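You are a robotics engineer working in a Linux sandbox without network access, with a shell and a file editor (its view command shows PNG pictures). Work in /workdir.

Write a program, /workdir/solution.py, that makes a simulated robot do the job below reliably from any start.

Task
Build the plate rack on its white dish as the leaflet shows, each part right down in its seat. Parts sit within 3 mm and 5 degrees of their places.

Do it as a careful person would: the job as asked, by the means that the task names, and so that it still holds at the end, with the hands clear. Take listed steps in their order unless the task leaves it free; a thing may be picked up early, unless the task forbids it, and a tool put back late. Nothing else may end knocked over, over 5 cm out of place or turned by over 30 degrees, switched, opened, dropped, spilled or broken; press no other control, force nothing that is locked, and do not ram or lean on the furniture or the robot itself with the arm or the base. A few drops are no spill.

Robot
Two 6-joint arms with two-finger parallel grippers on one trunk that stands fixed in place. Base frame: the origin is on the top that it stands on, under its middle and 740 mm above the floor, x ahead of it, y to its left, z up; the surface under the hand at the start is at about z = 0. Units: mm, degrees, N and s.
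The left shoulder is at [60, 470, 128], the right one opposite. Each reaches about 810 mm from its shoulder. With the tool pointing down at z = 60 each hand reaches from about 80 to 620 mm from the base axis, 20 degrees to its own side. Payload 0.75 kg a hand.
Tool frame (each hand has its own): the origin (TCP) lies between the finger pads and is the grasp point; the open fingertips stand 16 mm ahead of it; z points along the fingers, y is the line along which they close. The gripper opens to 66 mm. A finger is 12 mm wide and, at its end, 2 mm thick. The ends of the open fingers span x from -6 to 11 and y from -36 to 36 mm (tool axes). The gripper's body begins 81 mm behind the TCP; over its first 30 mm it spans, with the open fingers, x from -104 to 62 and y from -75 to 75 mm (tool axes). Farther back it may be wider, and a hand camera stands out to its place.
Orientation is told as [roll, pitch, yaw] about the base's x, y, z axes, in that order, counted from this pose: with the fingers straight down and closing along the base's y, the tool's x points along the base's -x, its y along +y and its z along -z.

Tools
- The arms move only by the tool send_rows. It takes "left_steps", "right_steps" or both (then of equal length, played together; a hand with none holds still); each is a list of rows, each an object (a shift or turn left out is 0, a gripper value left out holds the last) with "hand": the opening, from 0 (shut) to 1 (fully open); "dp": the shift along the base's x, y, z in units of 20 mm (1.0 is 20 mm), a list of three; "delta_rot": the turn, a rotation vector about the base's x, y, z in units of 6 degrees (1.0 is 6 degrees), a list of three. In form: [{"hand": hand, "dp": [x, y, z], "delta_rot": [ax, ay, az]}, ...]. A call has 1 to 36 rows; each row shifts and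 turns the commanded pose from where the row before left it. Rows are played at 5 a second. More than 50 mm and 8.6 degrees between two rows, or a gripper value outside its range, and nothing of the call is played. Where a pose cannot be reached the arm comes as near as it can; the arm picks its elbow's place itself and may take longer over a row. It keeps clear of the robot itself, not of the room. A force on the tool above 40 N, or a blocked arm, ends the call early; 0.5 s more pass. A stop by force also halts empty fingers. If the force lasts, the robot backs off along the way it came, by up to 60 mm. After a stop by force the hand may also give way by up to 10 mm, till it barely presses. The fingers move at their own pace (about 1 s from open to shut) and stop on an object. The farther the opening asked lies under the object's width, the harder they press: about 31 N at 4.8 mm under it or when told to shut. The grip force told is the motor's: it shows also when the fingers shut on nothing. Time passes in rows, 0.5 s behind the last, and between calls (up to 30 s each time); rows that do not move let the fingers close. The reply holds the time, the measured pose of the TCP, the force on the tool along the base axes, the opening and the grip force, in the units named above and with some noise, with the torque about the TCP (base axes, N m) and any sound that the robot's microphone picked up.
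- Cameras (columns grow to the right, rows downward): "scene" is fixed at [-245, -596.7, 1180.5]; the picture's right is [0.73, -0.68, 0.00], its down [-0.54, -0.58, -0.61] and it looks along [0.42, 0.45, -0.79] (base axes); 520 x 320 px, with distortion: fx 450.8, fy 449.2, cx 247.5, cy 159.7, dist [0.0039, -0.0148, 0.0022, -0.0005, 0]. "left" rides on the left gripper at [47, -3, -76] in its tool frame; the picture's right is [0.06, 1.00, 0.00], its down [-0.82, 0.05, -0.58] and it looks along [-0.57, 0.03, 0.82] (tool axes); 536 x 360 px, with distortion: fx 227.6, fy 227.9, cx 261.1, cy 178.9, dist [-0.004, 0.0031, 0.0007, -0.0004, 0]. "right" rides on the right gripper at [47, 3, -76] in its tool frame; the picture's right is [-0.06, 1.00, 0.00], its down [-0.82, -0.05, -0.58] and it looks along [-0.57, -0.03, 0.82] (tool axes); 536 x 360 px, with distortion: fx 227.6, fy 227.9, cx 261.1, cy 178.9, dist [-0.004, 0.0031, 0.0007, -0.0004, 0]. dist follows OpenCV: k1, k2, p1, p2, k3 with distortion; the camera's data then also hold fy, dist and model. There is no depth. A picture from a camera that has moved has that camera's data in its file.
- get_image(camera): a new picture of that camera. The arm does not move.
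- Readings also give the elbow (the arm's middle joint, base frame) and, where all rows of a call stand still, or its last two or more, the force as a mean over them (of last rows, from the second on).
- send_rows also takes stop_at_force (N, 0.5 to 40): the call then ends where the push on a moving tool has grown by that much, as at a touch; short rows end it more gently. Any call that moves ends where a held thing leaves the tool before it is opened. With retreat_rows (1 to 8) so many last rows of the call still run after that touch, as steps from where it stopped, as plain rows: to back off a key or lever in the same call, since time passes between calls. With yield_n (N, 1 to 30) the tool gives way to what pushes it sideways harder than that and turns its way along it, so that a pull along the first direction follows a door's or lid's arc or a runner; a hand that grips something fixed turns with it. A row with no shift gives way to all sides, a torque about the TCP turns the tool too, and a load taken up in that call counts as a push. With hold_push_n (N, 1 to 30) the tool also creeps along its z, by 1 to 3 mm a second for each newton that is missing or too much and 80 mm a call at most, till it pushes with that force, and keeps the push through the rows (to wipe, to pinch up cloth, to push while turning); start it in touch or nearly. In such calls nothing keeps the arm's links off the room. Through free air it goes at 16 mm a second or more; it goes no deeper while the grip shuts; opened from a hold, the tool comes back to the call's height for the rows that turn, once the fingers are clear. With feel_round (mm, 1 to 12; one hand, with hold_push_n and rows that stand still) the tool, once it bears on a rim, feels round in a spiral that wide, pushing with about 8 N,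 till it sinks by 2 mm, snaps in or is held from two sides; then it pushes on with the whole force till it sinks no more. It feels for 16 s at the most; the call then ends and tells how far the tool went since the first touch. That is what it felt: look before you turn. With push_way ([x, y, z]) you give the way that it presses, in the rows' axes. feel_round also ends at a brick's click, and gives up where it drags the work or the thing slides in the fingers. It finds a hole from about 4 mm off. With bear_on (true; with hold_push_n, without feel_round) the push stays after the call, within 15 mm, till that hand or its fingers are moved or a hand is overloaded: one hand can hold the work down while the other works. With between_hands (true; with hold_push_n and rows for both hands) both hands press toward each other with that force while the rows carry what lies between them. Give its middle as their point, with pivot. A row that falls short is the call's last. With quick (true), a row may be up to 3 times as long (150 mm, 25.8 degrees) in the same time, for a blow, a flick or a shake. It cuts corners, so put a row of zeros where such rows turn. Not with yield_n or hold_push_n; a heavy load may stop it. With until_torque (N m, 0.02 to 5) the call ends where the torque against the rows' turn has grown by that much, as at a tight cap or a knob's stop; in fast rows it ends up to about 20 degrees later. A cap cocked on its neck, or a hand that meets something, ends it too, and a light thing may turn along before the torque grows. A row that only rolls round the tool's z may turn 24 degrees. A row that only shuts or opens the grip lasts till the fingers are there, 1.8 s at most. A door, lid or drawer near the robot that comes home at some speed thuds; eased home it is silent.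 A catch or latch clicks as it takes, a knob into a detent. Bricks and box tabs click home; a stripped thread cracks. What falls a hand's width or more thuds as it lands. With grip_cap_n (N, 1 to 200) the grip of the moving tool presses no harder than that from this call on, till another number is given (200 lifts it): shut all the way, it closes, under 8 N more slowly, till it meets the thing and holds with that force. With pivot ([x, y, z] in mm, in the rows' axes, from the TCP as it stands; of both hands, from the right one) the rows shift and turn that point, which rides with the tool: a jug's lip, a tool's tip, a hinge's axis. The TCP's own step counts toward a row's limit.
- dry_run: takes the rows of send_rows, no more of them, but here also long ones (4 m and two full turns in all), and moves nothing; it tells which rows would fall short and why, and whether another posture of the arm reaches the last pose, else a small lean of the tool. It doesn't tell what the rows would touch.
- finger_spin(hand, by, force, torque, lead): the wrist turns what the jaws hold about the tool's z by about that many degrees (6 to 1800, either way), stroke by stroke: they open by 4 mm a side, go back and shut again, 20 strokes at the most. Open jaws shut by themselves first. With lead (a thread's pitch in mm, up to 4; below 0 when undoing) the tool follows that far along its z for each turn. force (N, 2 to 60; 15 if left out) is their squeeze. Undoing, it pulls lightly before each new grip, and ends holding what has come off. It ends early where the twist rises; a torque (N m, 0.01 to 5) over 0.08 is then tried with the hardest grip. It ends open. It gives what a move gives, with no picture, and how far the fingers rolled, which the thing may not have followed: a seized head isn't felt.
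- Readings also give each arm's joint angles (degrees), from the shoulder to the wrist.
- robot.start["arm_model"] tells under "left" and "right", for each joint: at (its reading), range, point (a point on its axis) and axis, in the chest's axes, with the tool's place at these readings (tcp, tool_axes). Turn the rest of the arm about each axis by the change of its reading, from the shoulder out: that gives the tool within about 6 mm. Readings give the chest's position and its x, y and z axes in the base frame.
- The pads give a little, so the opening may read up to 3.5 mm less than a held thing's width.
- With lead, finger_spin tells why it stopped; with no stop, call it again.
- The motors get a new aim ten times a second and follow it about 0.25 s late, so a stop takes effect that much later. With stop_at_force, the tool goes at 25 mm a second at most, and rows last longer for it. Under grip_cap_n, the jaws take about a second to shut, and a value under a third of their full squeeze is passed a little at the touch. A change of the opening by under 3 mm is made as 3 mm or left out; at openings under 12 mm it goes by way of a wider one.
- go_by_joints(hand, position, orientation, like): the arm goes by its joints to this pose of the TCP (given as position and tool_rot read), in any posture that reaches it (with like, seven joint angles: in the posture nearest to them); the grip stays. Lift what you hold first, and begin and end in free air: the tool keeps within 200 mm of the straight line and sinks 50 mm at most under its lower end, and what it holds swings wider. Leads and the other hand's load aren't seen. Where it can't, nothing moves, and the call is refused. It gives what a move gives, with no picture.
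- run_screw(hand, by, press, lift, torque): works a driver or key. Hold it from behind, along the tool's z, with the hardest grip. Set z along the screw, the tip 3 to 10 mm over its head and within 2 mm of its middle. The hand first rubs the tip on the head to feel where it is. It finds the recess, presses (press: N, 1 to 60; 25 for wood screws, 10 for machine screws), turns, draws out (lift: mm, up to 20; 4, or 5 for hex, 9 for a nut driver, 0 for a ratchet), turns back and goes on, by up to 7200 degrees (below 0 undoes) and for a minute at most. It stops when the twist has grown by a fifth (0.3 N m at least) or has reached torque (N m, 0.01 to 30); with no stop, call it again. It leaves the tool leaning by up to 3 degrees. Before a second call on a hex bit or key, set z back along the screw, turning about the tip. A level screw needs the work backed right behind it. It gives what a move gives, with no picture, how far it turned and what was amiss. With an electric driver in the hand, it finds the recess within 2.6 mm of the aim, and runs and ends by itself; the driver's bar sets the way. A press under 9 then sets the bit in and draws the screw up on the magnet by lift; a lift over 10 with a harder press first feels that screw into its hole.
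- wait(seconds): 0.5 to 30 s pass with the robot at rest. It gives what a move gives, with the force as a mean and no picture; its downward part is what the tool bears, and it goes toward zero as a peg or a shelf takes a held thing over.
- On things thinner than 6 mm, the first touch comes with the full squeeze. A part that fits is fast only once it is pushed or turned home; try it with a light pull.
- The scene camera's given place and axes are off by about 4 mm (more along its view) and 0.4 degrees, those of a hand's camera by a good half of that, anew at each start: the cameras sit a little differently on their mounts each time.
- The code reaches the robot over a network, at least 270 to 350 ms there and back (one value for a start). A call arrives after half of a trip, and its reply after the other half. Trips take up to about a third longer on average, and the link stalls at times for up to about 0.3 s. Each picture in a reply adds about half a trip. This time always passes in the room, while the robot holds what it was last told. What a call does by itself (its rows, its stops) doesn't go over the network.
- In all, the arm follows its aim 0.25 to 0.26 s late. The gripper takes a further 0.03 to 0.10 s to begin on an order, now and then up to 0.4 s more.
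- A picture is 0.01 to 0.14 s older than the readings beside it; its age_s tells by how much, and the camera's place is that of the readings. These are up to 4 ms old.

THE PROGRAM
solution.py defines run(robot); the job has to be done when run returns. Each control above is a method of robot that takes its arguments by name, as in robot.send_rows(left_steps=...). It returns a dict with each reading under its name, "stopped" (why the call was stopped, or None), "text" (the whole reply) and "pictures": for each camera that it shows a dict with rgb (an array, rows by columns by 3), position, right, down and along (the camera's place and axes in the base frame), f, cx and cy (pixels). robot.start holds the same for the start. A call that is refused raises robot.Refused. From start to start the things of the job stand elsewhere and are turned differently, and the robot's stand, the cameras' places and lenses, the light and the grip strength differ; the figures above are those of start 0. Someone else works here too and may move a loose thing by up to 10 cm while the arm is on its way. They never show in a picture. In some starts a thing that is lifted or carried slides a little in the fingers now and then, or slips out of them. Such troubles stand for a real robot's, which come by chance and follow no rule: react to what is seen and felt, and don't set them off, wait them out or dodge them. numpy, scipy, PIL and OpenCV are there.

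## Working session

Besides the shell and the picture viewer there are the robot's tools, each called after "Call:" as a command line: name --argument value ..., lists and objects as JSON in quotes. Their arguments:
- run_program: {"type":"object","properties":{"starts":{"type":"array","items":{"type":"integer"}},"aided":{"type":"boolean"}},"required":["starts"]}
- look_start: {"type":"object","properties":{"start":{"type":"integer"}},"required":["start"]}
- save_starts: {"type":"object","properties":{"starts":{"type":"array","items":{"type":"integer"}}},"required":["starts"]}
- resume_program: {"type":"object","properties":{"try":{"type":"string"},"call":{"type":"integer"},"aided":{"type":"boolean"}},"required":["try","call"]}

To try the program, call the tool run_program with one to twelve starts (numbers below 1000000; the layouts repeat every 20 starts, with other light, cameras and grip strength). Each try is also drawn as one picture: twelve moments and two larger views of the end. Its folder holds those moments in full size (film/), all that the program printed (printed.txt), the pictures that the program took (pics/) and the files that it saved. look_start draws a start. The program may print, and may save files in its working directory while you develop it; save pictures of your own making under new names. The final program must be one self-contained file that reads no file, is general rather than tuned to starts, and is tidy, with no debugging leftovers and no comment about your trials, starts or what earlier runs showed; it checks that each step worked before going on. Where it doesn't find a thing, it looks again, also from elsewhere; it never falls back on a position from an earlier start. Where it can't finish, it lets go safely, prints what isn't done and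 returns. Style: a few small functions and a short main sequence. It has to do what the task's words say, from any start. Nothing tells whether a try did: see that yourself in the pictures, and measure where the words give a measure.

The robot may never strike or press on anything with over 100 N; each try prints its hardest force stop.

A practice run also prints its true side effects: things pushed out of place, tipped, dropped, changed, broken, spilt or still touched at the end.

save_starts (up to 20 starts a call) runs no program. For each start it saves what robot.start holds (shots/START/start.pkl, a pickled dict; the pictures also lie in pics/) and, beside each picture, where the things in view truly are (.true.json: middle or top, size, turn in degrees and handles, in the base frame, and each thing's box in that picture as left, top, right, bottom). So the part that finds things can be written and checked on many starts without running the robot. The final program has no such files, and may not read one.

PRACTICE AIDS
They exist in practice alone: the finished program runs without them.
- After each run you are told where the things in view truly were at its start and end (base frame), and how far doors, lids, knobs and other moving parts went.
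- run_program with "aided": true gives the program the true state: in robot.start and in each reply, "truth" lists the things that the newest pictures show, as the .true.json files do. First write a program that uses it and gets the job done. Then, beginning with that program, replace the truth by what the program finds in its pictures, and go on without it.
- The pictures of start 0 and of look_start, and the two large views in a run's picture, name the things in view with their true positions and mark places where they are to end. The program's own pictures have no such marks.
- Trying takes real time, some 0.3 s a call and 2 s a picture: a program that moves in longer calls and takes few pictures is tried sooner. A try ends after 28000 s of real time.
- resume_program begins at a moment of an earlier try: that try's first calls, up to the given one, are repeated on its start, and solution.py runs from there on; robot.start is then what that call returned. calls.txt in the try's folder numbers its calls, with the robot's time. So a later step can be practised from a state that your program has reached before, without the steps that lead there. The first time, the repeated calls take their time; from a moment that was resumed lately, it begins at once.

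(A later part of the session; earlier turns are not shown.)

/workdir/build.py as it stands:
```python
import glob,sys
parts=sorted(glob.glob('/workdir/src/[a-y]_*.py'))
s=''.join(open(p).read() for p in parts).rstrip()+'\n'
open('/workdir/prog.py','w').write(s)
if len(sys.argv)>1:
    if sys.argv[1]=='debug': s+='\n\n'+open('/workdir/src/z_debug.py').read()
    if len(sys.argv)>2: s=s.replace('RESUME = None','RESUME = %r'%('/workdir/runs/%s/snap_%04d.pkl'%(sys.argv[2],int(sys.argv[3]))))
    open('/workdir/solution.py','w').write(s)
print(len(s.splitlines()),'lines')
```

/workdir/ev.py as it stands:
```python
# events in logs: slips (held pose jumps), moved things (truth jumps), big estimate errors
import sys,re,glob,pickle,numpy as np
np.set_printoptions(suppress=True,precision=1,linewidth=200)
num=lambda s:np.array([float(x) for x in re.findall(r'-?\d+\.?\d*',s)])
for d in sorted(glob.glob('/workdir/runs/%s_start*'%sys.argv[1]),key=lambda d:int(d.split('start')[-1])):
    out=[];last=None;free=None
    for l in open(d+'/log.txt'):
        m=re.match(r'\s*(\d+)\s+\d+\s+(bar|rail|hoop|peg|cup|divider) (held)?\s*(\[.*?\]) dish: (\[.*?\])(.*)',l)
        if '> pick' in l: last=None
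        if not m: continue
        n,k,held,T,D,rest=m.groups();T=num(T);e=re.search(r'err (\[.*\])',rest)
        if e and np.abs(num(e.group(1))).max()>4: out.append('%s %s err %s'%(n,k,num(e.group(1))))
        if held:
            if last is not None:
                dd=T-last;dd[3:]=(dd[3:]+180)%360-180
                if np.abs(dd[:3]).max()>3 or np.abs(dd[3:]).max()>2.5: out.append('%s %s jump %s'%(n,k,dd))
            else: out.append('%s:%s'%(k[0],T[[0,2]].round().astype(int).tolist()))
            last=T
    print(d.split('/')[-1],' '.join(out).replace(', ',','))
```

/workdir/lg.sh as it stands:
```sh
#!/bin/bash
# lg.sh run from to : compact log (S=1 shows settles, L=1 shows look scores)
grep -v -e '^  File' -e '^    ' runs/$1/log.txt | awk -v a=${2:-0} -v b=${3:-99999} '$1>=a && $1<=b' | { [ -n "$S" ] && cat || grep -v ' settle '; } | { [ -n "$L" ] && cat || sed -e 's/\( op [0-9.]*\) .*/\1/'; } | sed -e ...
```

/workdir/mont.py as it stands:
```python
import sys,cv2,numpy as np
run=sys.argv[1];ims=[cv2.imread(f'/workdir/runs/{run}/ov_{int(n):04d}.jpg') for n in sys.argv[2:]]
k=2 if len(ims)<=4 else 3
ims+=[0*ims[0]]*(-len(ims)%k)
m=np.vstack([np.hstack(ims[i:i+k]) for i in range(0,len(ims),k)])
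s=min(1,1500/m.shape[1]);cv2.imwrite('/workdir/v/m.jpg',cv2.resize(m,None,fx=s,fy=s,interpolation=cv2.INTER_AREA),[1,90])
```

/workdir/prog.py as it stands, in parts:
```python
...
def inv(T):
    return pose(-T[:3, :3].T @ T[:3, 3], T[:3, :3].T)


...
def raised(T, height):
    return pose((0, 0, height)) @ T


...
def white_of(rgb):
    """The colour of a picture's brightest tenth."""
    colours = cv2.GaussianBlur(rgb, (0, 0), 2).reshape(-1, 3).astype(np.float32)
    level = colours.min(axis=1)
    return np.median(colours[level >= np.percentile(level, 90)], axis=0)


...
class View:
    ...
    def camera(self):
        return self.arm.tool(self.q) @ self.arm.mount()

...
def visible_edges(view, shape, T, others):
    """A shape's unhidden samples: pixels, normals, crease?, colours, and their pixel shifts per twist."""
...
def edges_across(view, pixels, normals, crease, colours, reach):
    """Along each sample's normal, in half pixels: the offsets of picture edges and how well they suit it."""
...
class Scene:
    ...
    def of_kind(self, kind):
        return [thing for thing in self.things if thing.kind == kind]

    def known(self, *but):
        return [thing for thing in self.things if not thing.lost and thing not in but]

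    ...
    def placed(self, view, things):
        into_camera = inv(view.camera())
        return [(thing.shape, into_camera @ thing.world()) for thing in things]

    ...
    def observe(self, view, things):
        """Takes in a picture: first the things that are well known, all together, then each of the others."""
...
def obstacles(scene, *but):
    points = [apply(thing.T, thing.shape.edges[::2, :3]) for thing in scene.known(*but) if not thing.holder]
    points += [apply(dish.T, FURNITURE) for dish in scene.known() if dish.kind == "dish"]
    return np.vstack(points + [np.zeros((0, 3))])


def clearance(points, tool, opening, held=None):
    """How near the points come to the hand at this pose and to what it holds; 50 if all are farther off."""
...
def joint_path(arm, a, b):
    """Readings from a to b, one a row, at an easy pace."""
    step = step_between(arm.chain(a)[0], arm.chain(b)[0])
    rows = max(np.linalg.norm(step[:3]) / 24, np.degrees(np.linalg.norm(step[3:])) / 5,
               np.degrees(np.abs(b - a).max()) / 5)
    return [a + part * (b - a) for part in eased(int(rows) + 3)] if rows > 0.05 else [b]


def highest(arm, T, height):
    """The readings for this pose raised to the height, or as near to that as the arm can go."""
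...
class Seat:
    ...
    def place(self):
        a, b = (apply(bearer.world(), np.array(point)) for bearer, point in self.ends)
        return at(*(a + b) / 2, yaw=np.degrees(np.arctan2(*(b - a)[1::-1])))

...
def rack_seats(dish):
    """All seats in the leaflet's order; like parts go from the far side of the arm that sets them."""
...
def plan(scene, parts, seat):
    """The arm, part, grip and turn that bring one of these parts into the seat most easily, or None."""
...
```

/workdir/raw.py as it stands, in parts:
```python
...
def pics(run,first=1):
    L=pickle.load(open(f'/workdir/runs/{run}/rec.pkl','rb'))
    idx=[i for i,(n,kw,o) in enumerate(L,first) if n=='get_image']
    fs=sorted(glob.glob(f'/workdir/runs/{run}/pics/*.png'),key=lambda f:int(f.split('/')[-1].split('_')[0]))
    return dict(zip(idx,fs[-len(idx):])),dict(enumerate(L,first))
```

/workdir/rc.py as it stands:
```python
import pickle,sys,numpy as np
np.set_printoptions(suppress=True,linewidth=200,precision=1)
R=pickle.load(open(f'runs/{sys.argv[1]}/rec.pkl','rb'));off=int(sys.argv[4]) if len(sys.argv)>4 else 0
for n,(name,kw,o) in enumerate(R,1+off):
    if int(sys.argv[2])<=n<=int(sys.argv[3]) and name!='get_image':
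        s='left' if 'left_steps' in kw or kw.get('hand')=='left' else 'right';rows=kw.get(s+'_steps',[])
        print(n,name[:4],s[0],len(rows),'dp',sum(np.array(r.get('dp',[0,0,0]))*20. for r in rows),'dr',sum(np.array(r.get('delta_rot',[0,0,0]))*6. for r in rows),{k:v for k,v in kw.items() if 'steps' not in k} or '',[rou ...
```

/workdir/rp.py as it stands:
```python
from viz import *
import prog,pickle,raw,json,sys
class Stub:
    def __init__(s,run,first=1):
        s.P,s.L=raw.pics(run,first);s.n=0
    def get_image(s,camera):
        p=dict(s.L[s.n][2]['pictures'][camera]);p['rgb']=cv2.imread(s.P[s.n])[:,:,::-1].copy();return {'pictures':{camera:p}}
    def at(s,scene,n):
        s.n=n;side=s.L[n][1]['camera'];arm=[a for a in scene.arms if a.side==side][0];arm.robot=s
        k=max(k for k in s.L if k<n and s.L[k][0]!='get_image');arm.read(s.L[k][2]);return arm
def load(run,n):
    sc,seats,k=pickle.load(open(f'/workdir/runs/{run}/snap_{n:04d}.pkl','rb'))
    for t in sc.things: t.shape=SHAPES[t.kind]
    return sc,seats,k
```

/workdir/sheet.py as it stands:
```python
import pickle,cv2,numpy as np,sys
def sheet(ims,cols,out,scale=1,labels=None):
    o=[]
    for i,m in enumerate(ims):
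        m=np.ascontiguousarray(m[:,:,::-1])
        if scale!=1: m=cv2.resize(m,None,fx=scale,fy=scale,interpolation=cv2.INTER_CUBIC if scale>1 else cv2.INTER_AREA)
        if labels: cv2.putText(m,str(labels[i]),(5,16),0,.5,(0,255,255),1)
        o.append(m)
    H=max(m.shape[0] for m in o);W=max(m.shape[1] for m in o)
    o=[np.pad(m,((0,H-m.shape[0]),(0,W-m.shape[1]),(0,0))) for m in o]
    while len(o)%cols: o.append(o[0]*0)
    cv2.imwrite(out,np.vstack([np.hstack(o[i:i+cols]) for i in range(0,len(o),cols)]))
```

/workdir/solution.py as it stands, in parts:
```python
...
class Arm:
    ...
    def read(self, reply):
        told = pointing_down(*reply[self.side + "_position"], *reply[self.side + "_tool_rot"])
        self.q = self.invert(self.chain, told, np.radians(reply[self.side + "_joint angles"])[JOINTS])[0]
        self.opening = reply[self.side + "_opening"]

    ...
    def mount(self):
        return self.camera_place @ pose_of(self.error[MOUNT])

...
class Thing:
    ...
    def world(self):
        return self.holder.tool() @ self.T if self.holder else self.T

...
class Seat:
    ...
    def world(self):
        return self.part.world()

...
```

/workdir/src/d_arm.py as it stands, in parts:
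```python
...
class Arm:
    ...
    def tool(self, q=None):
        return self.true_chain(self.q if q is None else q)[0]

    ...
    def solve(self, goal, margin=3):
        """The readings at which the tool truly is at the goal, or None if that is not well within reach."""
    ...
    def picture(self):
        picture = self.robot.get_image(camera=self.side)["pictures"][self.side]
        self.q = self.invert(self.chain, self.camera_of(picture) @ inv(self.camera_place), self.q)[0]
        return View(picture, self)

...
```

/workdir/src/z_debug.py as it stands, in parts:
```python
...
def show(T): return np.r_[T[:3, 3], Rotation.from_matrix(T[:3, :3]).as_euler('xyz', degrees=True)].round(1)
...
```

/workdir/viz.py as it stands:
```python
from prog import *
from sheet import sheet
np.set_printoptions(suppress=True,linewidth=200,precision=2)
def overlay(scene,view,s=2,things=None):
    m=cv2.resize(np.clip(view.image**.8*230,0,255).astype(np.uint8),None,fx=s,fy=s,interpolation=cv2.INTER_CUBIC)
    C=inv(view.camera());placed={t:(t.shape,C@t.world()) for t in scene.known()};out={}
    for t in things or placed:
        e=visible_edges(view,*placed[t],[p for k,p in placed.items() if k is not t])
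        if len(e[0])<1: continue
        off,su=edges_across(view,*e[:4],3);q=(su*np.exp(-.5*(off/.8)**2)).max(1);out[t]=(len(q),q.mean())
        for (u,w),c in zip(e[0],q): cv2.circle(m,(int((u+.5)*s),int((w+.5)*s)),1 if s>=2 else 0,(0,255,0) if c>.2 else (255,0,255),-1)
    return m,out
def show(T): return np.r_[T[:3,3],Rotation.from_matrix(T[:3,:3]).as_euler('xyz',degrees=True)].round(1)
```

```bash
cd /workdir && export OMP_NUM_THREADS=1; python build.py; cat > t10.py <<'E'
from rp import *
sc,seats,k=load('016_start5',295)
seats2=rack_seats(sc.things[0])
for o,s in zip(seats,seats2):
    s.part=o.part
    if s.part: s.part.seat=s
seats=seats2
part=min(sc.of_kind('peg'),key=lambda t:t.T[1,3]); part.T=seats[13].place()
arm,part,tt,grip,st=plan(sc,[part],seats[10])
print(arm.side,show(part.T@tt@grip),show(seats[10].place()@st@grip))
start=raised(part.T@tt@grip,45); goal=raised(seats[10].place()@st@grip,42)
arm.q=arm.solve(start);arm.opening=8.6
part.T=inv(grip);part.holder=arm;arm.held=part
points=obstacles(sc)
for height in np.arange(180,360,20):
    up, over = highest(arm, start, height), highest(arm, goal, height)
    across = joint_path(arm, up, over)
    print(height,show(arm.tool(up)),show(arm.tool(over)),np.degrees(up),np.round([clearance(points, arm.tool(q), arm.opening, arm.held) for q in across]))
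print(np.degrees(arm.limits))
E
python t10.py
```

```text
1240 lines
left [221.9 -66.9 138.6 180.   10.   89.5] [ 383.5  132.4  138.2 -180.    10.   134.6]
180 [221.9 -66.9 183.6 180.   10.   89.5] [ 383.5  132.4  180.2 -180.    10.   134.6] [ 72.33  37.65  43.06   0.57  90.35 -15.51] [23. 17.  2.  5.  0.  3. 10.  5. 10. 16. 20. 22. 22.]
200 [221.9 -66.9 200.  180.   10.   89.5] [ 383.5  132.4  200.  -180.    10.   134.6] [ 72.34  38.97  37.53   0.58  94.58 -15.29] [32. 21.  3.  5.  0.  4. 10.  5. 10. 18. 26. 35. 36.]
220 [221.9 -66.9 220.  180.   10.   89.5] [383.5 132.4 220.  180.   10.  134.6] [ 72.35  42.16  27.74   0.62 101.21 -14.93] [32. 21.  3.  3.  0.  6.  9.  3. 10. 19. 27. 35. 38.]
240 [221.9 -66.9 210.  180.   10.   89.5] [383.5 132.4 240.  180.   10.  134.6] [ 72.35  40.23  33.28   0.59  97.57 -15.13] [32. 21.  2.  5.  0.  3.  9.  6. 10. 18. 27. 35. 39.]
260 [221.9 -66.9 215.  180.   10.   89.5] [383.5 132.4 260.  180.   10.  134.6] [ 72.35  41.08  30.74   0.61  99.28 -15.03] [32. 21.  2.  6.  0.  3.  9. 10. 16. 25. 34. 41. 44.]
280 [221.9 -66.9 220.  180.   10.   89.5] [383.5 132.4 280.  180.   10.  134.6] [ 72.35  42.16  27.74   0.62 101.21 -14.93] [32. 21.  2.  6.  0.  8. 16. 22. 30. 39. 46. 50. 50.]
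300 [221.9 -66.9 210.  180.   10.   89.5] [ 383.5  132.4  300.  -180.    10.   134.6] [ 72.35  40.23  33.28   0.59  97.57 -15.13] [33. 23.  7.  2.  2.  9. 15. 23. 34. 45. 50. 50. 50. 50.]
320 [221.9 -66.9 215.  180.   10.   89.5] [383.5 132.4 320.  180.   10.  134.6] [ 72.35  41.08  30.74   0.61  99.28 -15.03] [33. 23.  7.  2.  3. 16. 26. 37. 48. 50. 50. 50. 50. 50.]
340 [221.9 -66.9 220.  180.   10.   89.5] [ 383.5  132.4  340.  -180.    10.   134.6] [ 72.35  42.16  27.74   0.62 101.21 -14.93] [33. 23.  7.  2. 11. 25. 38. 50. 50. 50. 50. 50. 50. 50.]
[[-175.  175.]
 [-104.   70.]
 [   2.  178.]
 [-175.  175.]
 [-105.  126.]
 [-175.  175.]]
```

```bash
cd /workdir && export OMP_NUM_THREADS=1; ./lg.sh 016_start3 0 9999 | tail -22; python ev.py 016; cat runs/016_start3/printed.txt | tail -5; ls runs/016_start3 | head -30
```

```text
29 105 look l [473.7 317.4 100.8 177.8 9.8 89 ] op 66.0  bar [474.5 312.2 16.6 -1.5 -0.3 89.5] dish: [173.1 315.3 0.6 -1.6 -0.3 89.8] true [476 314 36] yaw -90.0 tilt 0 err [2.1 1.2 0.6]
33 112 look l [471.7 315.2 79.7 178.7 9.7 89.1] op 34.0  bar [474.3 312.2 16.3 -1.3 -0.2 89.5] dish: [173 315.2 0.4 -1.3 -0.2 89.9] true [476 314 36] yaw -90.0 tilt 0 err [2 1.1 0.4]
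35 115 look l [472.3 311.6 52.9 178.6 9.8 89.2] op 34.0  bar [474.3 312.2 16.1 -1 0 89.5] dish: [173 315.2 0.2 -1 0 89.8] true [476 314 36] yaw -90.0 tilt 0 err [2.1 1.2 0.2]
39 122 look l [474.7 310.9 94.9 178.8 9.9 89.6] op 17.4  bar held [6.8 0.2 35 -179.8 -9.3 179.9] dish: [174.3 314.6 43.4 1.4 -0.6 -89.8] true [477 315 81] yaw -90.0 tilt 1 err [2.3 -0.2 -1.6]
39 122 > insert
42 132 look l [300.5 -62.7 86.9 179.9 9.4 179.3] op 17.4  bar held [7 0.2 34.3 -179.6 -9.8 179.8] dish: [-0.4 -60.1 36.1 0.4 0.4 -0.2] true [305 -61 73] yaw 0.0 tilt 1 err [0.3 0.7 -0.9]
44 135 look l [300.8 -63.7 77.7 -179.5 9.8 179.5] op 17.4  bar held [6.8 0.2 34.3 -179.6 -9.6 179.9] dish: [0.3 -61.4 26.8 -0.1 -0.2 -0.2] true [305 -62 64] yaw 0.0 tilt 1 err [0.7 0.6 -1.2]
47 139 look l [300.8 -63.4 72.2 -179.6 9.7 179.4] op 17.4  bar held [6.9 0.2 34.4 -179.6 -9.7 179.9] dish: [0.2 -61.1 21.2 -0 0.1 -0.2] true [305 -62 59] yaw 0.0 tilt 1 err [0.7 0.9 -1.8]
48 143 lowered [0.8 0.4 -2 ]
49 143 look l [301.5 -63 55.3 -179.7 9.8 179.7] op 17.4  bar held [6.9 0.2 34.3 -179.6 -9.4 179.9] dish: [0.9 -60.7 4.5 0 -0.4 0.1] true [305 -61 42] yaw 0.0 tilt 0 err [1.3 0.3 -1.5]
49 143 after lower [1.1 -0.9]
49 143 > let_go
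52 150 > confirm
53 150 look l [293.3 -64.2 104.6 -179 10.2 179.6] op 66.0  bar [299.9 -63.3 21.5 0.1 -0 -0.5] dish: [0.3 -61.1 5.6 0.1 -0 -0.1] true [306 -61 42] yaw 0.0 tilt 0 err [-0.2 -0.2 -0.4]
53 150 confirm 0.5 -0.4
53 150 === fill 1 bar
53 150 > pick
55 159 look l [415.3 319.4 100.5 -179.7 9.7 90 ] op 66.0  bar [418.4 311.7 15.7 0.1 0.1 -90.5] dish: [116.6 314.2 -0.2 0.2 0.1 -90.2] true [421 314 36] yaw -90.0 tilt 0 err [1.1 0.2 -0.2]
58 164 look l [416.3 316 78.7 -179.7 9.9 89.5] op 34.0  bar [418.2 311.6 15.4 0.1 0.1 -90.5] dish: [116.5 314 -0.4 0.1 0.1 -90.1] true [421 314 36] yaw -90.0 tilt 0 err [1 0 -0.4]
60 167 look l [417.2 310.6 49.3 -179.9 10.3 89.3] op 34.0  bar [418 311.8 15.2 -0 0.1 -90.4] dish: [116.4 314.1 -0.6 0 0.1 -90.1] true [421 314 36] yaw -90.0 tilt 0 err [0.9 0 -0.6]
64 175 look l [417.4 309.8 96 179.7 9.6 89.7] op 17.0  bar held [5.4 0 33.2 180 -9.9 180 ] dish: [115.9 311.9 46.7 0.3 0.3 -89.9] true [420 314 62] yaw -90.0 tilt 0 err [1.3 -2.2 20.7]
64 175 TROUBLE in pick the bar is not seen where it should be
016_start1 b:[5,33] b:[5,33] 101 bar jump [-0.9  0.   0.   0.1  2.6  0. ] r:[9,25] r:[17,25] h:[0,96] h:[-1,95] h:[-2,94] h:[-1,93] 285 hoop err [ 0.7 -6.  -0.6] 288 hoop err [ 0.7 -6.  -0.6] h:[-2,93] 327 hoop err [  2.6 -28.8  -9.9] 329 hoop err [  2.8 -28.7  -9.8] 331 hoop err [  2.3 -29.6  -9.6] 334 hoop err [  2.7 -28.5  -9.6] 337 hoop err [-0.6 30.5  0.5] 341 hoop err [-0.2 30.9 -0.4]
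016_start2 b:[4,34] b:[4,35] r:[11,26] r:[14,24] h:[-1,94] h:[-1,95] h:[0,94] h:[0,97] h:[-1,95] h:[0,96] p:[15,93] p:[16,93] p:[18,93] p:[16,93] p:[16,93] p:[17,94] c:[0,76] d:[-1,97]
016_start3 b:[7,35] 64 bar err [ 1.3 -2.2 20.7] b:[5,33]
016_start4 b:[6,34] b:[7,34] r:[11,27] r:[14,24] h:[-1,94] h:[-1,95] h:[0,96] h:[-1,93] h:[-1,94] h:[0,94] h:[0,92] h:[-2,94] 326 hoop err [ 0.3 -1.1 -4.1] 326 hoop jump [ 5.2  1.3 -0.8  1.  -3.3 -0.4] 328 hoop err [ 0.6 -1.7 -4.1] 331 hoop err [ 0.7 -1.  -4.1] 333 hoop err [ 0.4 -2.1 -4.4] 335 hoop err [ 0.6 -1.1 -4.8] h:[-1,92] p:[16,93] p:[19,94] 404 peg jump [-4.6 -0.2  1.1 -0.1  3.2  0. ] p:[17,94] p:[20,94] p:[16,93] p:[16,92] c:[0,75] 542 cup jump [ 0.5 -0.1  3.1 -0.1 -0.4 -0.1] d:[-1,97]
016_start5 b:[7,34] b:[7,34] r:[10,27] r:[15,24] h:[-2,94] h:[-1,94] h:[-2,96] h:[-1,93] h:[0,95] h:[-1,93] p:[18,93] p:[18,94]
016_start6 b:[6,35] b:[5,34] r:[10,26] r:[13,23] h:[-3,93] h:[0,97] h:[-1,94] h:[-1,94] h:[-1,94] h:[0,94] 305 hoop err [-0.6 -4.1 -0.2] 307 hoop err [-0.6 -4.1 -0.1]
016_start8 b:[7,34] b:[8,34] r:[11,28] r:[12,23] h:[-1,94] h:[0,95] h:[-3,93] h:[-2,94] h:[0,92] h:[0,92] p:[17,94] p:[18,97]
016_start9 b:[4,35] b:[7,33] r:[9,26] r:[14,24] h:[-2,93] h:[-1,94] h:[-2,93] h:[-3,94] h:[-1,93] h:[-2,93] p:[17,94] p:[16,95]
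1 the bar is not seen where it should be
calls 64 clock 174.7 cpu 105
calls.txt
film
film.png
log.txt
ov_0029.jpg
ov_0033.jpg
ov_0035.jpg
ov_0039.jpg
ov_0042.jpg
ov_0044.jpg
ov_0047.jpg
ov_0049.jpg
ov_0053.jpg
ov_0055.jpg
ov_0058.jpg
ov_0060.jpg
ov_0064.jpg
pics
printed.txt
rec.pkl
snap_0026.pkl
snap_0053.pkl
solution.py
```

```bash
cd /workdir && export OMP_NUM_THREADS=1; python mont.py 016_start3 60 64; python rc.py 016_start3 58 64; cat runs/016_start3/calls.txt | tail -8
```

```text
59 send l 8 dp [  1.   -5.  -28.5] dr [ 0.1 -0.2  0.2]   -> [420.6, 313.6, 53.6] [0.4, -11.8, -88.8] F [0.8, 0.1, 1.3] 34.0 167.1 
61 send l 5 dp [ 5.3 -1.1  4.4] dr [ 0.2 -0.9  0.3]   -> [420.9, 313.3, 53.5] [0.5, -11.5, -88.4] F [-1.7, 0.3, -0.3] 34.0 169.6 
62 send l 3 dp [0. 0. 0.] dr [0. 0. 0.]  [0] -> [421.1, 313.9, 53.6] [0.6, -11.4, -88.4] F [-1.2, 0.3, 0.4] 17.4 171.4 
63 send l 12 dp [-1.5  0.5 54.5] dr [-0.4 -1.  -0.2]   -> [420.1, 312.5, 99.9] [0.7, -11.4, -88.6] F [-0.3, 0.1, -2.1] 17.0 174.7 
57 164.0 s send_rows
58 164.3 s get_image
59 167.1 s send_rows
60 167.4 s get_image
61 169.6 s send_rows
62 171.4 s send_rows
63 174.7 s send_rows
64 174.9 s get_image
```

View /workdir/v/m.jpg

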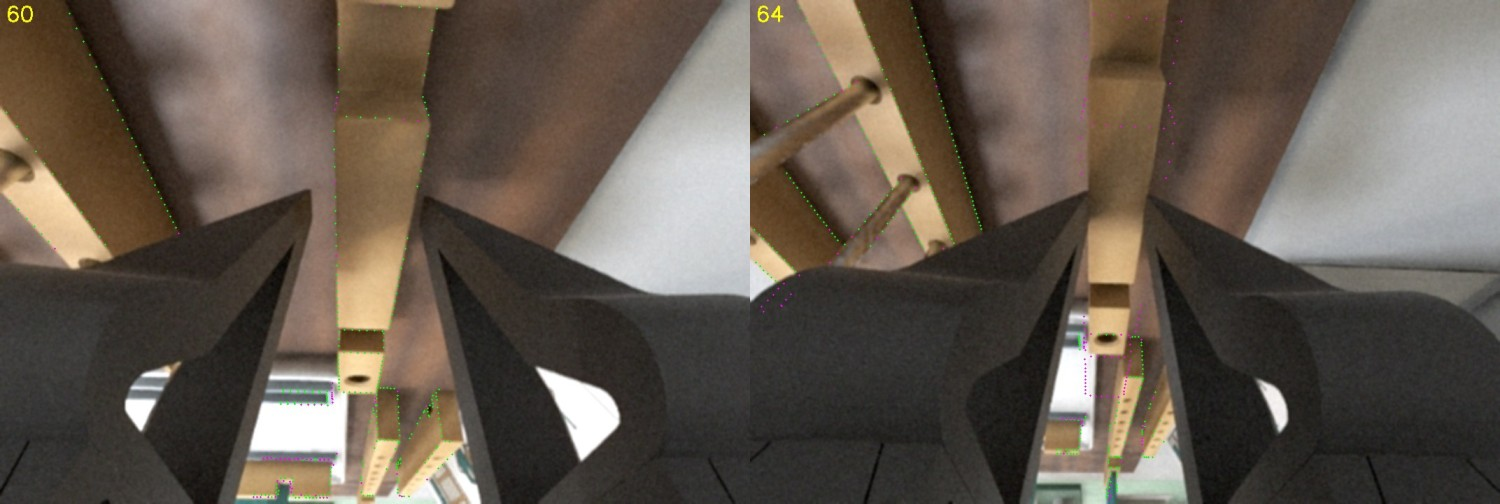

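```bash
cd /workdir && export OMP_NUM_THREADS=1; cat > hp.py <<'E'
# history of true poses of things that are in the rack
import sys,pickle,numpy as np
name=sys.argv[1]
for run in sys.argv[2:]:
    L=pickle.load(open(f'/workdir/runs/{run}/rec.pkl','rb'));H={}
    for n,(c,kw,o) in enumerate(L,1):
        tr=o.get('truth')
        if c!='get_image' or not tr: continue
        for x in (tr['things'] if isinstance(tr,dict) else tr):
            if name in x['name']:
                p=x['centre']
                if 200<p[0]<400 and -170<p[1]<150 and p[2]<106:
                    k=(round((p[1]+35.5)/30),round(p[0]/40));v=(p[0],p[1],p[2],x['tilt'])
                    if not H.setdefault(k,[]) or H[k][-1][1]!=v: H[k].append((n,v))
    print(run)
    for k in sorted(H): print('  ',k,' '.join('%d:%s'%(n,'/'.join('%g'%a for a in v)) for n,v in H[k]))
E
python hp.py hoop 016_start4 016_start2 016_start5 016_start6 016_start8 016_start9
```

```text
016_start4
   (0, 8) 153:306/-36/103/1 158:306/-37/103/2 195:306/-36/103/0 213:306/-35/103/0 386:305/-35/103/0 404:306/-32/103/4 413:306/-33/103/4 416:306/-32/103/4
   (1, 8) 180:307/-6/103/1 185:307/-8/103/4 207:307/-6/103/1 213:306/-4/103/2 386:305/-4/103/2 402:306/-4/103/2 497:306/-5/103/0
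   (2, 8) 233:306/25/104/0 237:306/22/103/4 260:306/24/104/0 264:306/25/103/0 359:305/25/103/0 386:305/24/103/0 402:305/25/103/0 404:306/25/103/0 527:305/25/103/0 531:306/25/103/0
   (3, 8) 286:306/54/103/1 290:306/52/103/4 310:306/54/103/0 314:306/55/103/0
   (4, 8) 339:306/85/103/0 359:305/85/103/0 404:306/85/103/0 476:305/85/103/0
   (5, 8) 359:306/114/103/0 404:306/115/103/0
016_start2
   (0, 8) 170:305/-35/105/1 174:306/-35/103/0 194:305/-35/103/0 364:305/-36/103/0
   (1, 8) 194:305/-5/103/0
   (2, 8) 218:305/24/105/0 222:306/24/103/0 272:305/24/103/0
   (3, 8) 247:305/55/104/0 251:305/55/103/0
   (4, 8) 274:305/84/104/0 278:305/84/103/0
   (5, 8) 305:305/115/104/0 309:305/113/103/3 330:305/112/103/3
016_start5
   (0, 8) 162:305/-35/104/0 166:306/-35/103/0 186:305/-35/103/0
   (1, 8) 188:305/-5/105/0 192:305/-5/103/0
   (2, 8) 213:306/25/104/1 217:306/25/103/0
   (3, 8) 239:306/55/105/0 243:306/55/103/0 266:305/55/103/0
   (4, 8) 266:305/85/104/1 270:305/85/103/0
   (5, 8) 291:306/115/103/0
016_start6
   (0, 8) 161:306/-35/103/0
   (1, 8) 187:306/-5/105/0 191:306/-5/103/0
   (2, 8) 218:307/25/104/0 222:307/27/103/2 296:307/27/103/3
   (3, 8) 244:306/55/104/0 249:306/55/103/0
   (4, 8) 271:306/85/105/1 275:306/85/103/0
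   (5, 8) 296:307/115/105/0 300:307/115/103/0 309:307/113/103/3
016_start8
   (0, 8) 158:306/-35/104/1 162:306/-35/103/0 204:305/-35/103/0 330:306/-35/103/0
   (1, 8) 182:305/-5/104/1 186:305/-5/103/0
   (2, 8) 206:305/24/104/1 210:305/25/103/0 330:306/25/103/0
   (3, 8) 231:306/54/103/1 236:305/55/103/0 330:306/55/103/0
   (4, 8) 259:305/85/104/0 263:306/86/103/0 310:306/85/103/0 313:306/86/103/0 330:306/85/103/0
   (5, 8) 285:305/115/104/1 289:306/115/103/0
016_start9
   (0, 8) 158:306/-35/103/0
   (1, 8) 189:306/-7/103/2 195:306/-5/103/0
   (2, 8) 219:306/25/104/0 223:306/25/103/0
   (3, 8) 243:306/55/103/0
   (4, 8) 271:306/83/103/2 276:306/85/103/0
   (5, 8) 296:306/115/105/1 300:306/115/103/0
```

```bash
cd /workdir && export OMP_NUM_THREADS=1; ./lg.sh 016_start6 296 312 | cut -c1-200; python mont.py 016_start6 300 302 305 309
```

```text
296 621 look l [310.1 120.6 157.9 -153.9 0.1 -178.9] op 4.4  hoop held [-0.1 42 94.7 -154 -0.4 -179.6] dish: [0.9 114.4 37.9 -0 0.2 0.3] true [307 115 105] yaw -89.0 tilt 0 err [-0.5 -0.6 -1.7]
296 621 after lower [0.4 0.4]
296 621 > let_go
299 628 > confirm
300 628 look l [310.7 139.6 199.8 -153.7 0.3 -178.7] op 66.0  hoop [310.5 116.4 53.8 3 0.4 0.4] dish: [0.8 114.1 37.4 3 0.4 0.2] true [307 115 103] yaw -89.0 tilt 0 err [-0.4 -3.5 -0.3]
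300 628 confirm 3.1 0.0
300 628 TROUBLE in confirm the hoop is 3.1 mm beside and 0.0 mm above its seat
300 628 === fill 9 hoop
300 628 > pick
302 631 look l [311.2 130.1 194.6 -157.6 -0.3 -179.5] op 66.0  hoop [310.4 116.1 53.8 3 0.3 0.2] dish: [0.6 113.8 37.4 3 0.3 -0 ] true [307 115 103] yaw -89.0 tilt 0 err [-0.6 -3.9 -0.4]
305 636 look l [310.4 122.6 173.9 -158.2 0.2 -179.8] op 21.1  hoop [310.2 116.7 54 3.1 0.2 -0 ] dish: [0.7 113.6 37.6 3.1 0.2 -0.3] true [307 115 103] yaw -89.0 tilt 0 err [-0.6 -4.1 -0.2]
307 639 look l [311 114.5 156.3 -158.4 -0.3 179.9] op 21.1  hoop [310.2 116.9 54 3.1 0.2 -0 ] dish: [0.7 113.6 37.6 3.2 0.2 -0.3] true [307 115 103] yaw -89.0 tilt 0 err [-0.6 -4.1 -0.1]
307 639 TROUBLE in pick the hoop is not seen where it should be[ WARN:0@0.038] global loadsave.cpp:275 findDecoder imread_('/workdir/runs/016_start6/ov_0309.jpg'): can't open/read file: check file path/integrity
Traceback (most recent call last):
  File "/workdir/mont.py", line 5, in <module>
    m=np.vstack([np.hstack(ims[i:i+k]) for i in range(0,len(ims),k)])
                 ~~~~~~~~~^^^^^^^^^^^^
ValueError: all the input arrays must have same number of dimensions, but the array at index 0 has 3 dimension(s) and the array at index 1 has 1 dimension(s)
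```

View /workdir/v/m.jpg

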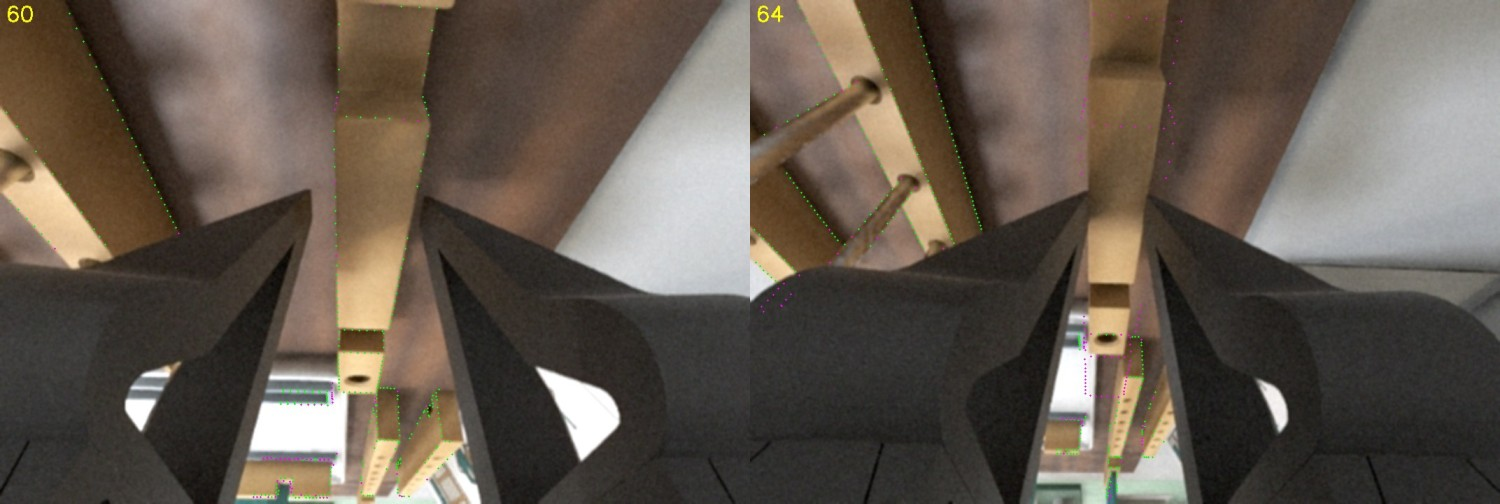

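```bash
cd /workdir && export OMP_NUM_THREADS=1; python mont.py 016_start6 296 300 302 305
```

```text
(no output)
```

View /workdir/v/m.jpg

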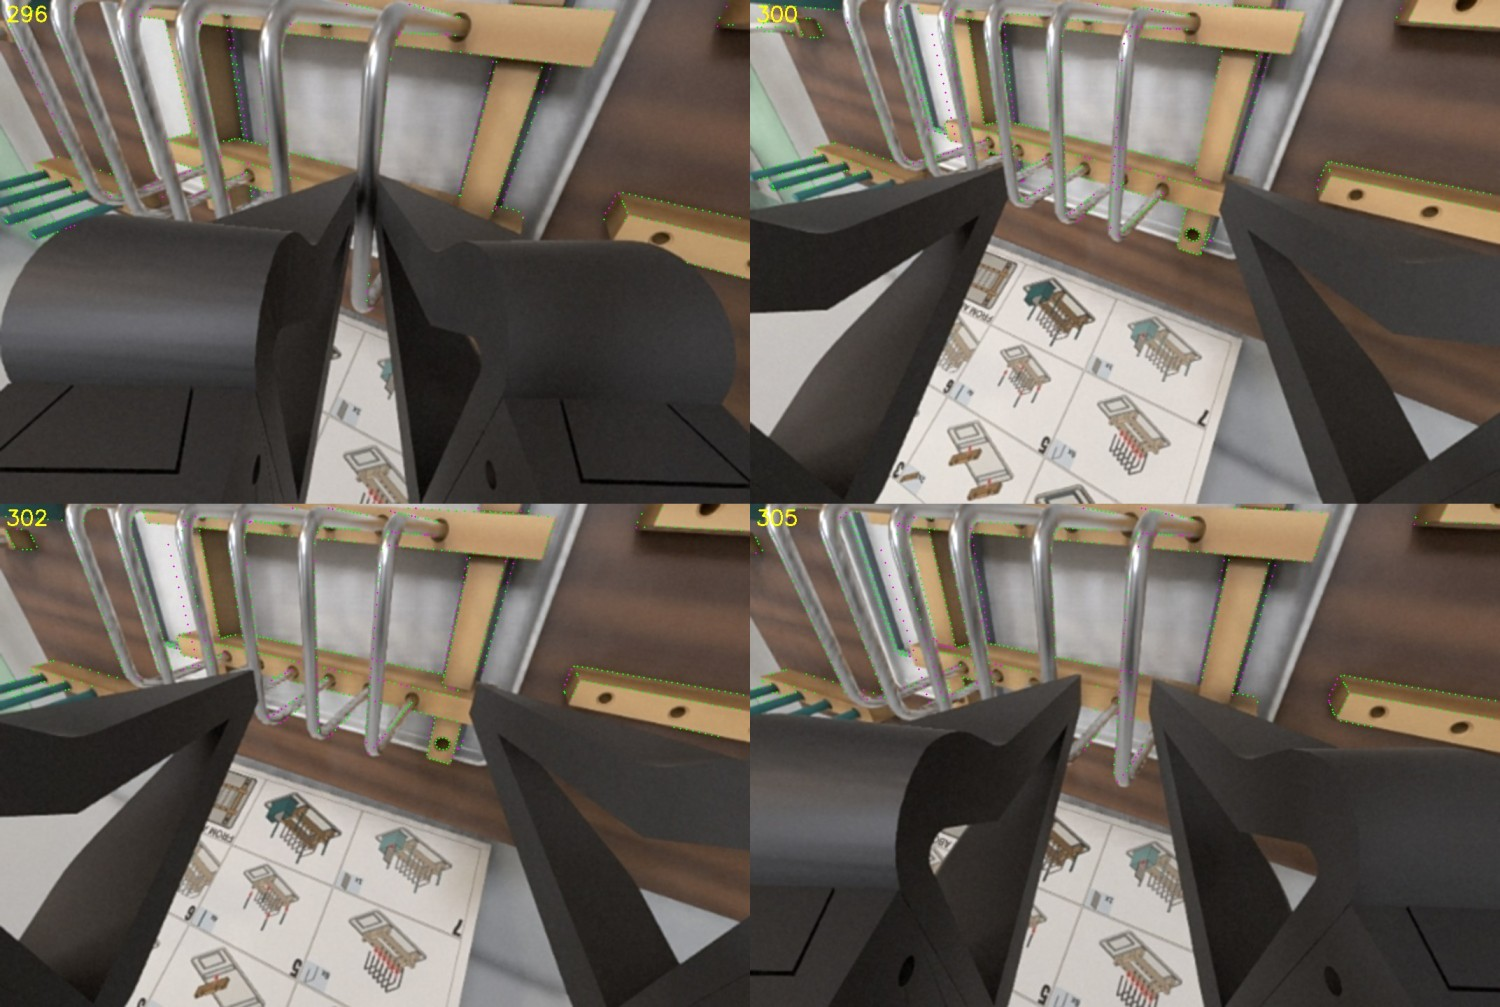

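```bash
cd /workdir && export OMP_NUM_THREADS=1; ls runs/016_start6/snap*| tail -4; cat > t11.py <<'E'
from rp import *
sc,seats,k=load('016_start6',300);R=Stub('016_start6')
hs=sorted([t for t in sc.of_kind('hoop')],key=lambda t:t.T[1,3])
for n in (300,305):
  arm=R.at(sc,n);v=arm.picture();sc.observe(v,[t for t in sc.known() if t.kind!='hoop'])
  for i in (5,2,4):
    part=hs[i];P=seats[4+i].place();out=[]
    for a in np.arange(-5,5.1,.5):
        T=inv(v.camera())@P@at(z=10)@at(roll=a)@at(z=-10)
        e=visible_edges(v,part.shape,T,sc.placed(v,sc.known(part)));off,su=edges_across(v,*e[:4],4)
        q=(su*np.exp(-.5*(off/1.2)**2)).max(1);out.append(q.mean())
    print(n,i,len(q),(np.array(out)*100).round().astype(int))
im=(np.clip(v.image,0,1)*255).astype(np.uint8)[:,:,::-1]
cv2.imwrite('v/m.jpg',cv2.resize(im[0:220,20:360],None,fx=4,fy=4,interpolation=cv2.INTER_CUBIC))
E
python t11.py
```

```text
runs/016_start6/snap_0249.pkl
runs/016_start6/snap_0275.pkl
runs/016_start6/snap_0300.pkl
runs/016_start6/snap_0332.pkl
300 5 70 [10 10  9 10 11 11 12 13 16 21 28 28 24 23 21 24 26 27 27 30 28]
300 2 40 [13 15 17 16 17 27 37 39 31 23 19 17 18 20 19 17 15 18 23 26 24]
300 4 75 [18 18 16 17 17 16 16 18 20 22 31 36 31 28 24 21 23 22 20 21 22]
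305 5 58 [ 4  7 19 16  8  8 10 10 13 18 29 28 25 24 23 27 23 24 23 26 21]
305 2 23 [ 9 14 17 17 20 28 37 41 25 15 14 12 13 20 25 21 16 17 27 34 30]
305 4 46 [16 19 20 19 21 22 23 25 25 27 32 37 32 28 27 24 30 31 26 24 27]
```

View /workdir/v/m.jpg

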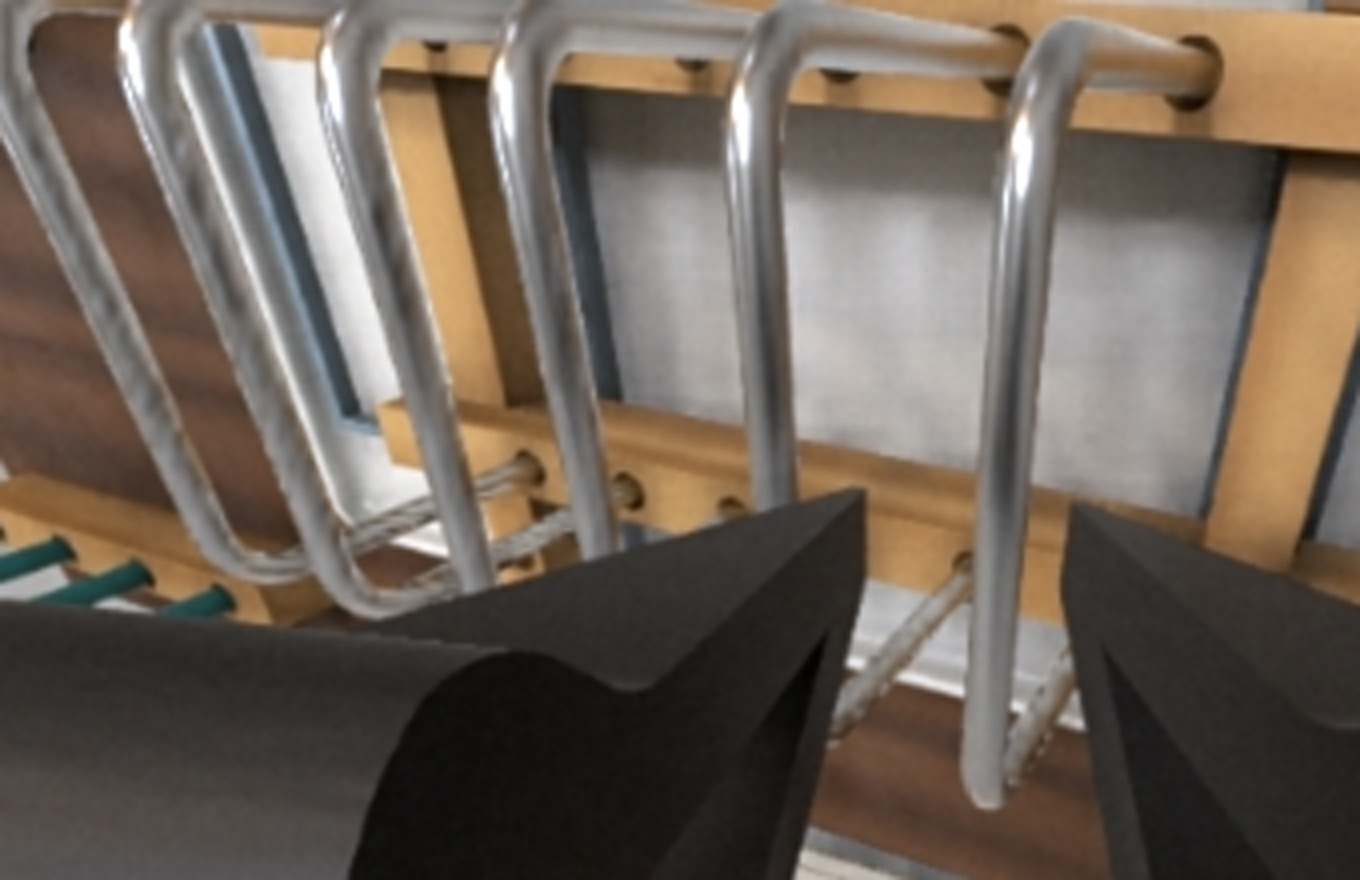

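```bash
cd /workdir && export OMP_NUM_THREADS=1; mkdir -p ds; cat > replay.py <<'E'
# re-executes a run's own program on its recorded replies and dumps the state at each look
import sys,os,pickle,glob,cv2,numpy as np,raw,tempfile
run=sys.argv[1];P,L=raw.pics(run)
src=open(f'/workdir/runs/{run}/solution.py').read()
s=run.split('start')[1]
start=pickle.load(open(f'/workdir/shots/{s}/start.pkl','rb'))
class Robot:
    def __init__(s): s.start=start;s.n=0
    def nxt(s,name):
        s.n+=1;c,kw,o=L[s.n];assert c==name,(s.n,c,name);o=dict(o);o['text']='';return o
    def send_rows(s,**k): return s.nxt('send_rows')
    def get_image(s,camera):
        o=s.nxt('get_image');p=dict(o['pictures'][camera]);p['rgb']=cv2.imread(P[s.n])[:,:,::-1].copy();o['pictures']={camera:p};return o
os.chdir(tempfile.mkdtemp());G={'__name__':'sol'};exec(src,G);R=Robot();out=[]
look=G['look']
def hook(scene,arm,*needed):
    try: return look(scene,arm,*needed)
    finally:
        K=scene.known()
        out.append(dict(run=run,n=R.n,file=P[R.n],lens=L[R.n][2]['pictures'][arm.side],side=arm.side,opening=arm.opening,tool=arm.tool(),mount=arm.mount(),white=arm.white,
          things=[(t.kind,t.world(),t.holder is arm,t in needed,t.matched) for t in K],truth=L[R.n][2].get('truth')))
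G['look']=hook;G['overlay']=lambda s,v:(np.zeros((9,9,3),np.uint8),{})
G['run'](R);pickle.dump(out,open(f'/workdir/ds/{run}.pkl','wb'));print(run,len(out),R.n,len(L))
E
ls shots; (for s in 2 1 6 9; do python replay.py 016_start$s; done > /tmp/a.txt 2>&1 &) ; for s in 4 5 8; do timeout 500 python replay.py 016_start$s; done; cat /tmp/a.txt
```

```text
0
1
10
11
12
13
14
15
16
17
18
19
2
3
4
5
6
7
8
9
5 the hoop is 3.5 mm beside and -1.0 mm above its seat
6 the hoop is 3.9 mm beside and -0.9 mm above its seat
7 the hoop is 3.7 mm beside and -1.1 mm above its seat
calls 579 clock 1206.6 cpu 199
016_start4 205 579 579
10 no free way for the left arm
calls 336 clock 752.3 cpu 147
016_start5 110 336 336
10 no free way for the left arm
calls 330 clock 732.6 cpu 170
016_start8 110 330 330
calls 536 clock 1106.2 cpu 188
016_start2 175 536 536
8 the hoop is not seen where it should be
8 the hoop is not seen where it should be
8 no arm can bring a hoop to its seat
calls 392 clock 880.7 cpu 189
016_start1 100 392 392
```

```bash
cd /workdir && export OMP_NUM_THREADS=1; while pgrep -f replay.py >/dev/null; do sleep 5; done; cat /tmp/a.txt | tail -6; ls -la ds
```

```text
9 no arm can bring a hoop to its seat
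calls 358 clock 776.4 cpu 185
016_start6 99 358 358
10 no free way for the left arm
calls 339 clock 760.5 cpu 163
016_start9 110 339 339
total 5780
drwxr-xr-x  2 agent agent    4096 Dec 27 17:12 .
drwxr-xr-x 10 agent agent    4096 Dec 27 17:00 ..
-rw-r--r--  1 agent agent  646441 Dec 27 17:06 016_start1.pkl
-rw-r--r--  1 agent agent 1134942 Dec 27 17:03 016_start2.pkl
-rw-r--r--  1 agent agent 1329363 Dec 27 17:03 016_start4.pkl
-rw-r--r--  1 agent agent  713333 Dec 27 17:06 016_start5.pkl
-rw-r--r--  1 agent agent  641808 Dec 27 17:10 016_start6.pkl
-rw-r--r--  1 agent agent  713330 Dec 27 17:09 016_start8.pkl
-rw-r--r--  1 agent agent  713334 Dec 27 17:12 016_start9.pkl
```

```bash
cd /workdir && export OMP_NUM_THREADS=1; cat > t12.py <<'E'
from viz import *
import pickle
def w2(rgb):
    colours = cv2.GaussianBlur(rgb, (0, 0), 2).reshape(-1, 3).astype(np.float32)
    level = colours.min(axis=1)
    unclipped = colours.max(axis=1) < 240
    tint = np.median(colours[unclipped & (level >= np.percentile(level[unclipped], 90))], axis=0)
    return tint * np.percentile(level, 95) / tint.min()
for s in range(20):
    st=pickle.load(open(f'shots/{s}/start.pkl','rb'));o=[]
    for c in('left','right'):
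        rgb=st['pictures'][c]['rgb'];a=white_of(rgb);b=w2(rgb);o+=[a.round(),b.round(),(b/b[1]/(a/a[1])).round(2)]
    print(s,*o)
E
python t12.py | sed 's/\. / /g'
```

```text
0 [172 167 160.] [172 167 160.] [1 1 1.] [195 194 192.] [195 194 192.] [1 1 1.]
1 [254 254 236.] [272 255 236.] [1.07 1   1  ] [178 175 167.] [178 175 167.] [1 1 1.]
2 [187 186 180.] [187 186 180.] [1 1 1.] [178 177 178.] [179 178 179.] [1 1 1.]
3 [179 175 162.] [179 175 162.] [1 1 1.] [217 213 196.] [217 213 196.] [1 1 1.]
4 [206 200 194.] [207 201 195.] [1 1 1.] [199 185 175.] [199 185 175.] [1 1 1.]
5 [176 175 160.] [176 175 160.] [1 1 1.] [158 158 151.] [158 158 151.] [1 1 1.]
6 [185 177 164.] [185 177 164.] [1 1 1.] [181 175 162.] [181 175 162.] [1 1 1.]
7 [185 182 172.] [185 182 172.] [1 1 1.] [171 164 155.] [171 164 155.] [1 1 1.]
8 [199 198 190.] [199 198 190.] [1 1 1.] [175 171 165.] [175 171 165.] [1 1 1.]
9 [182 187 183.] [182 187 183.] [1 1 1.] [225 220 208.] [225 221 208.] [1 1 1.]
10 [192 190 179.] [192 190 179.] [1 1 1.] [166 162 149.] [166 162 149.] [1 1 1.]
11 [178 170 155.] [178 170 155.] [1 1 1.] [163 161 146.] [163 161 146.] [1 1 1.]
12 [188 186 197.] [188 186 197.] [1 1 1.] [200 196 193.] [200 196 193.] [1 1 1.]
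13 [210 212 208.] [211 213 209.] [1 1 1.] [195 194 188.] [195 194 188.] [1 1 1.]
14 [197 190 173.] [197 190 173.] [1 1 1.] [182 183 173.] [182 183 173.] [1 1 1.]
15 [196 195 190.] [196 195 190.] [1 1 1.] [201 195 188.] [201 195 188.] [1 1 1.]
16 [182 178 165.] [183 179 166.] [1 1 1.] [164 161 149.] [164 161 149.] [1 1 1.]
17 [222 223 217.] [222 223 217.] [1 1 1.] [214 215 203.] [214 215 203.] [1 1 1.]
18 [196 194 184.] [196 194 184.] [1 1 1.] [182 179 170.] [182 179 170.] [1 1 1.]
19 [161 161 145.] [161 161 145.] [1 1 1.] [183 181 169.] [183 181 169.] [1 1 1.]
```

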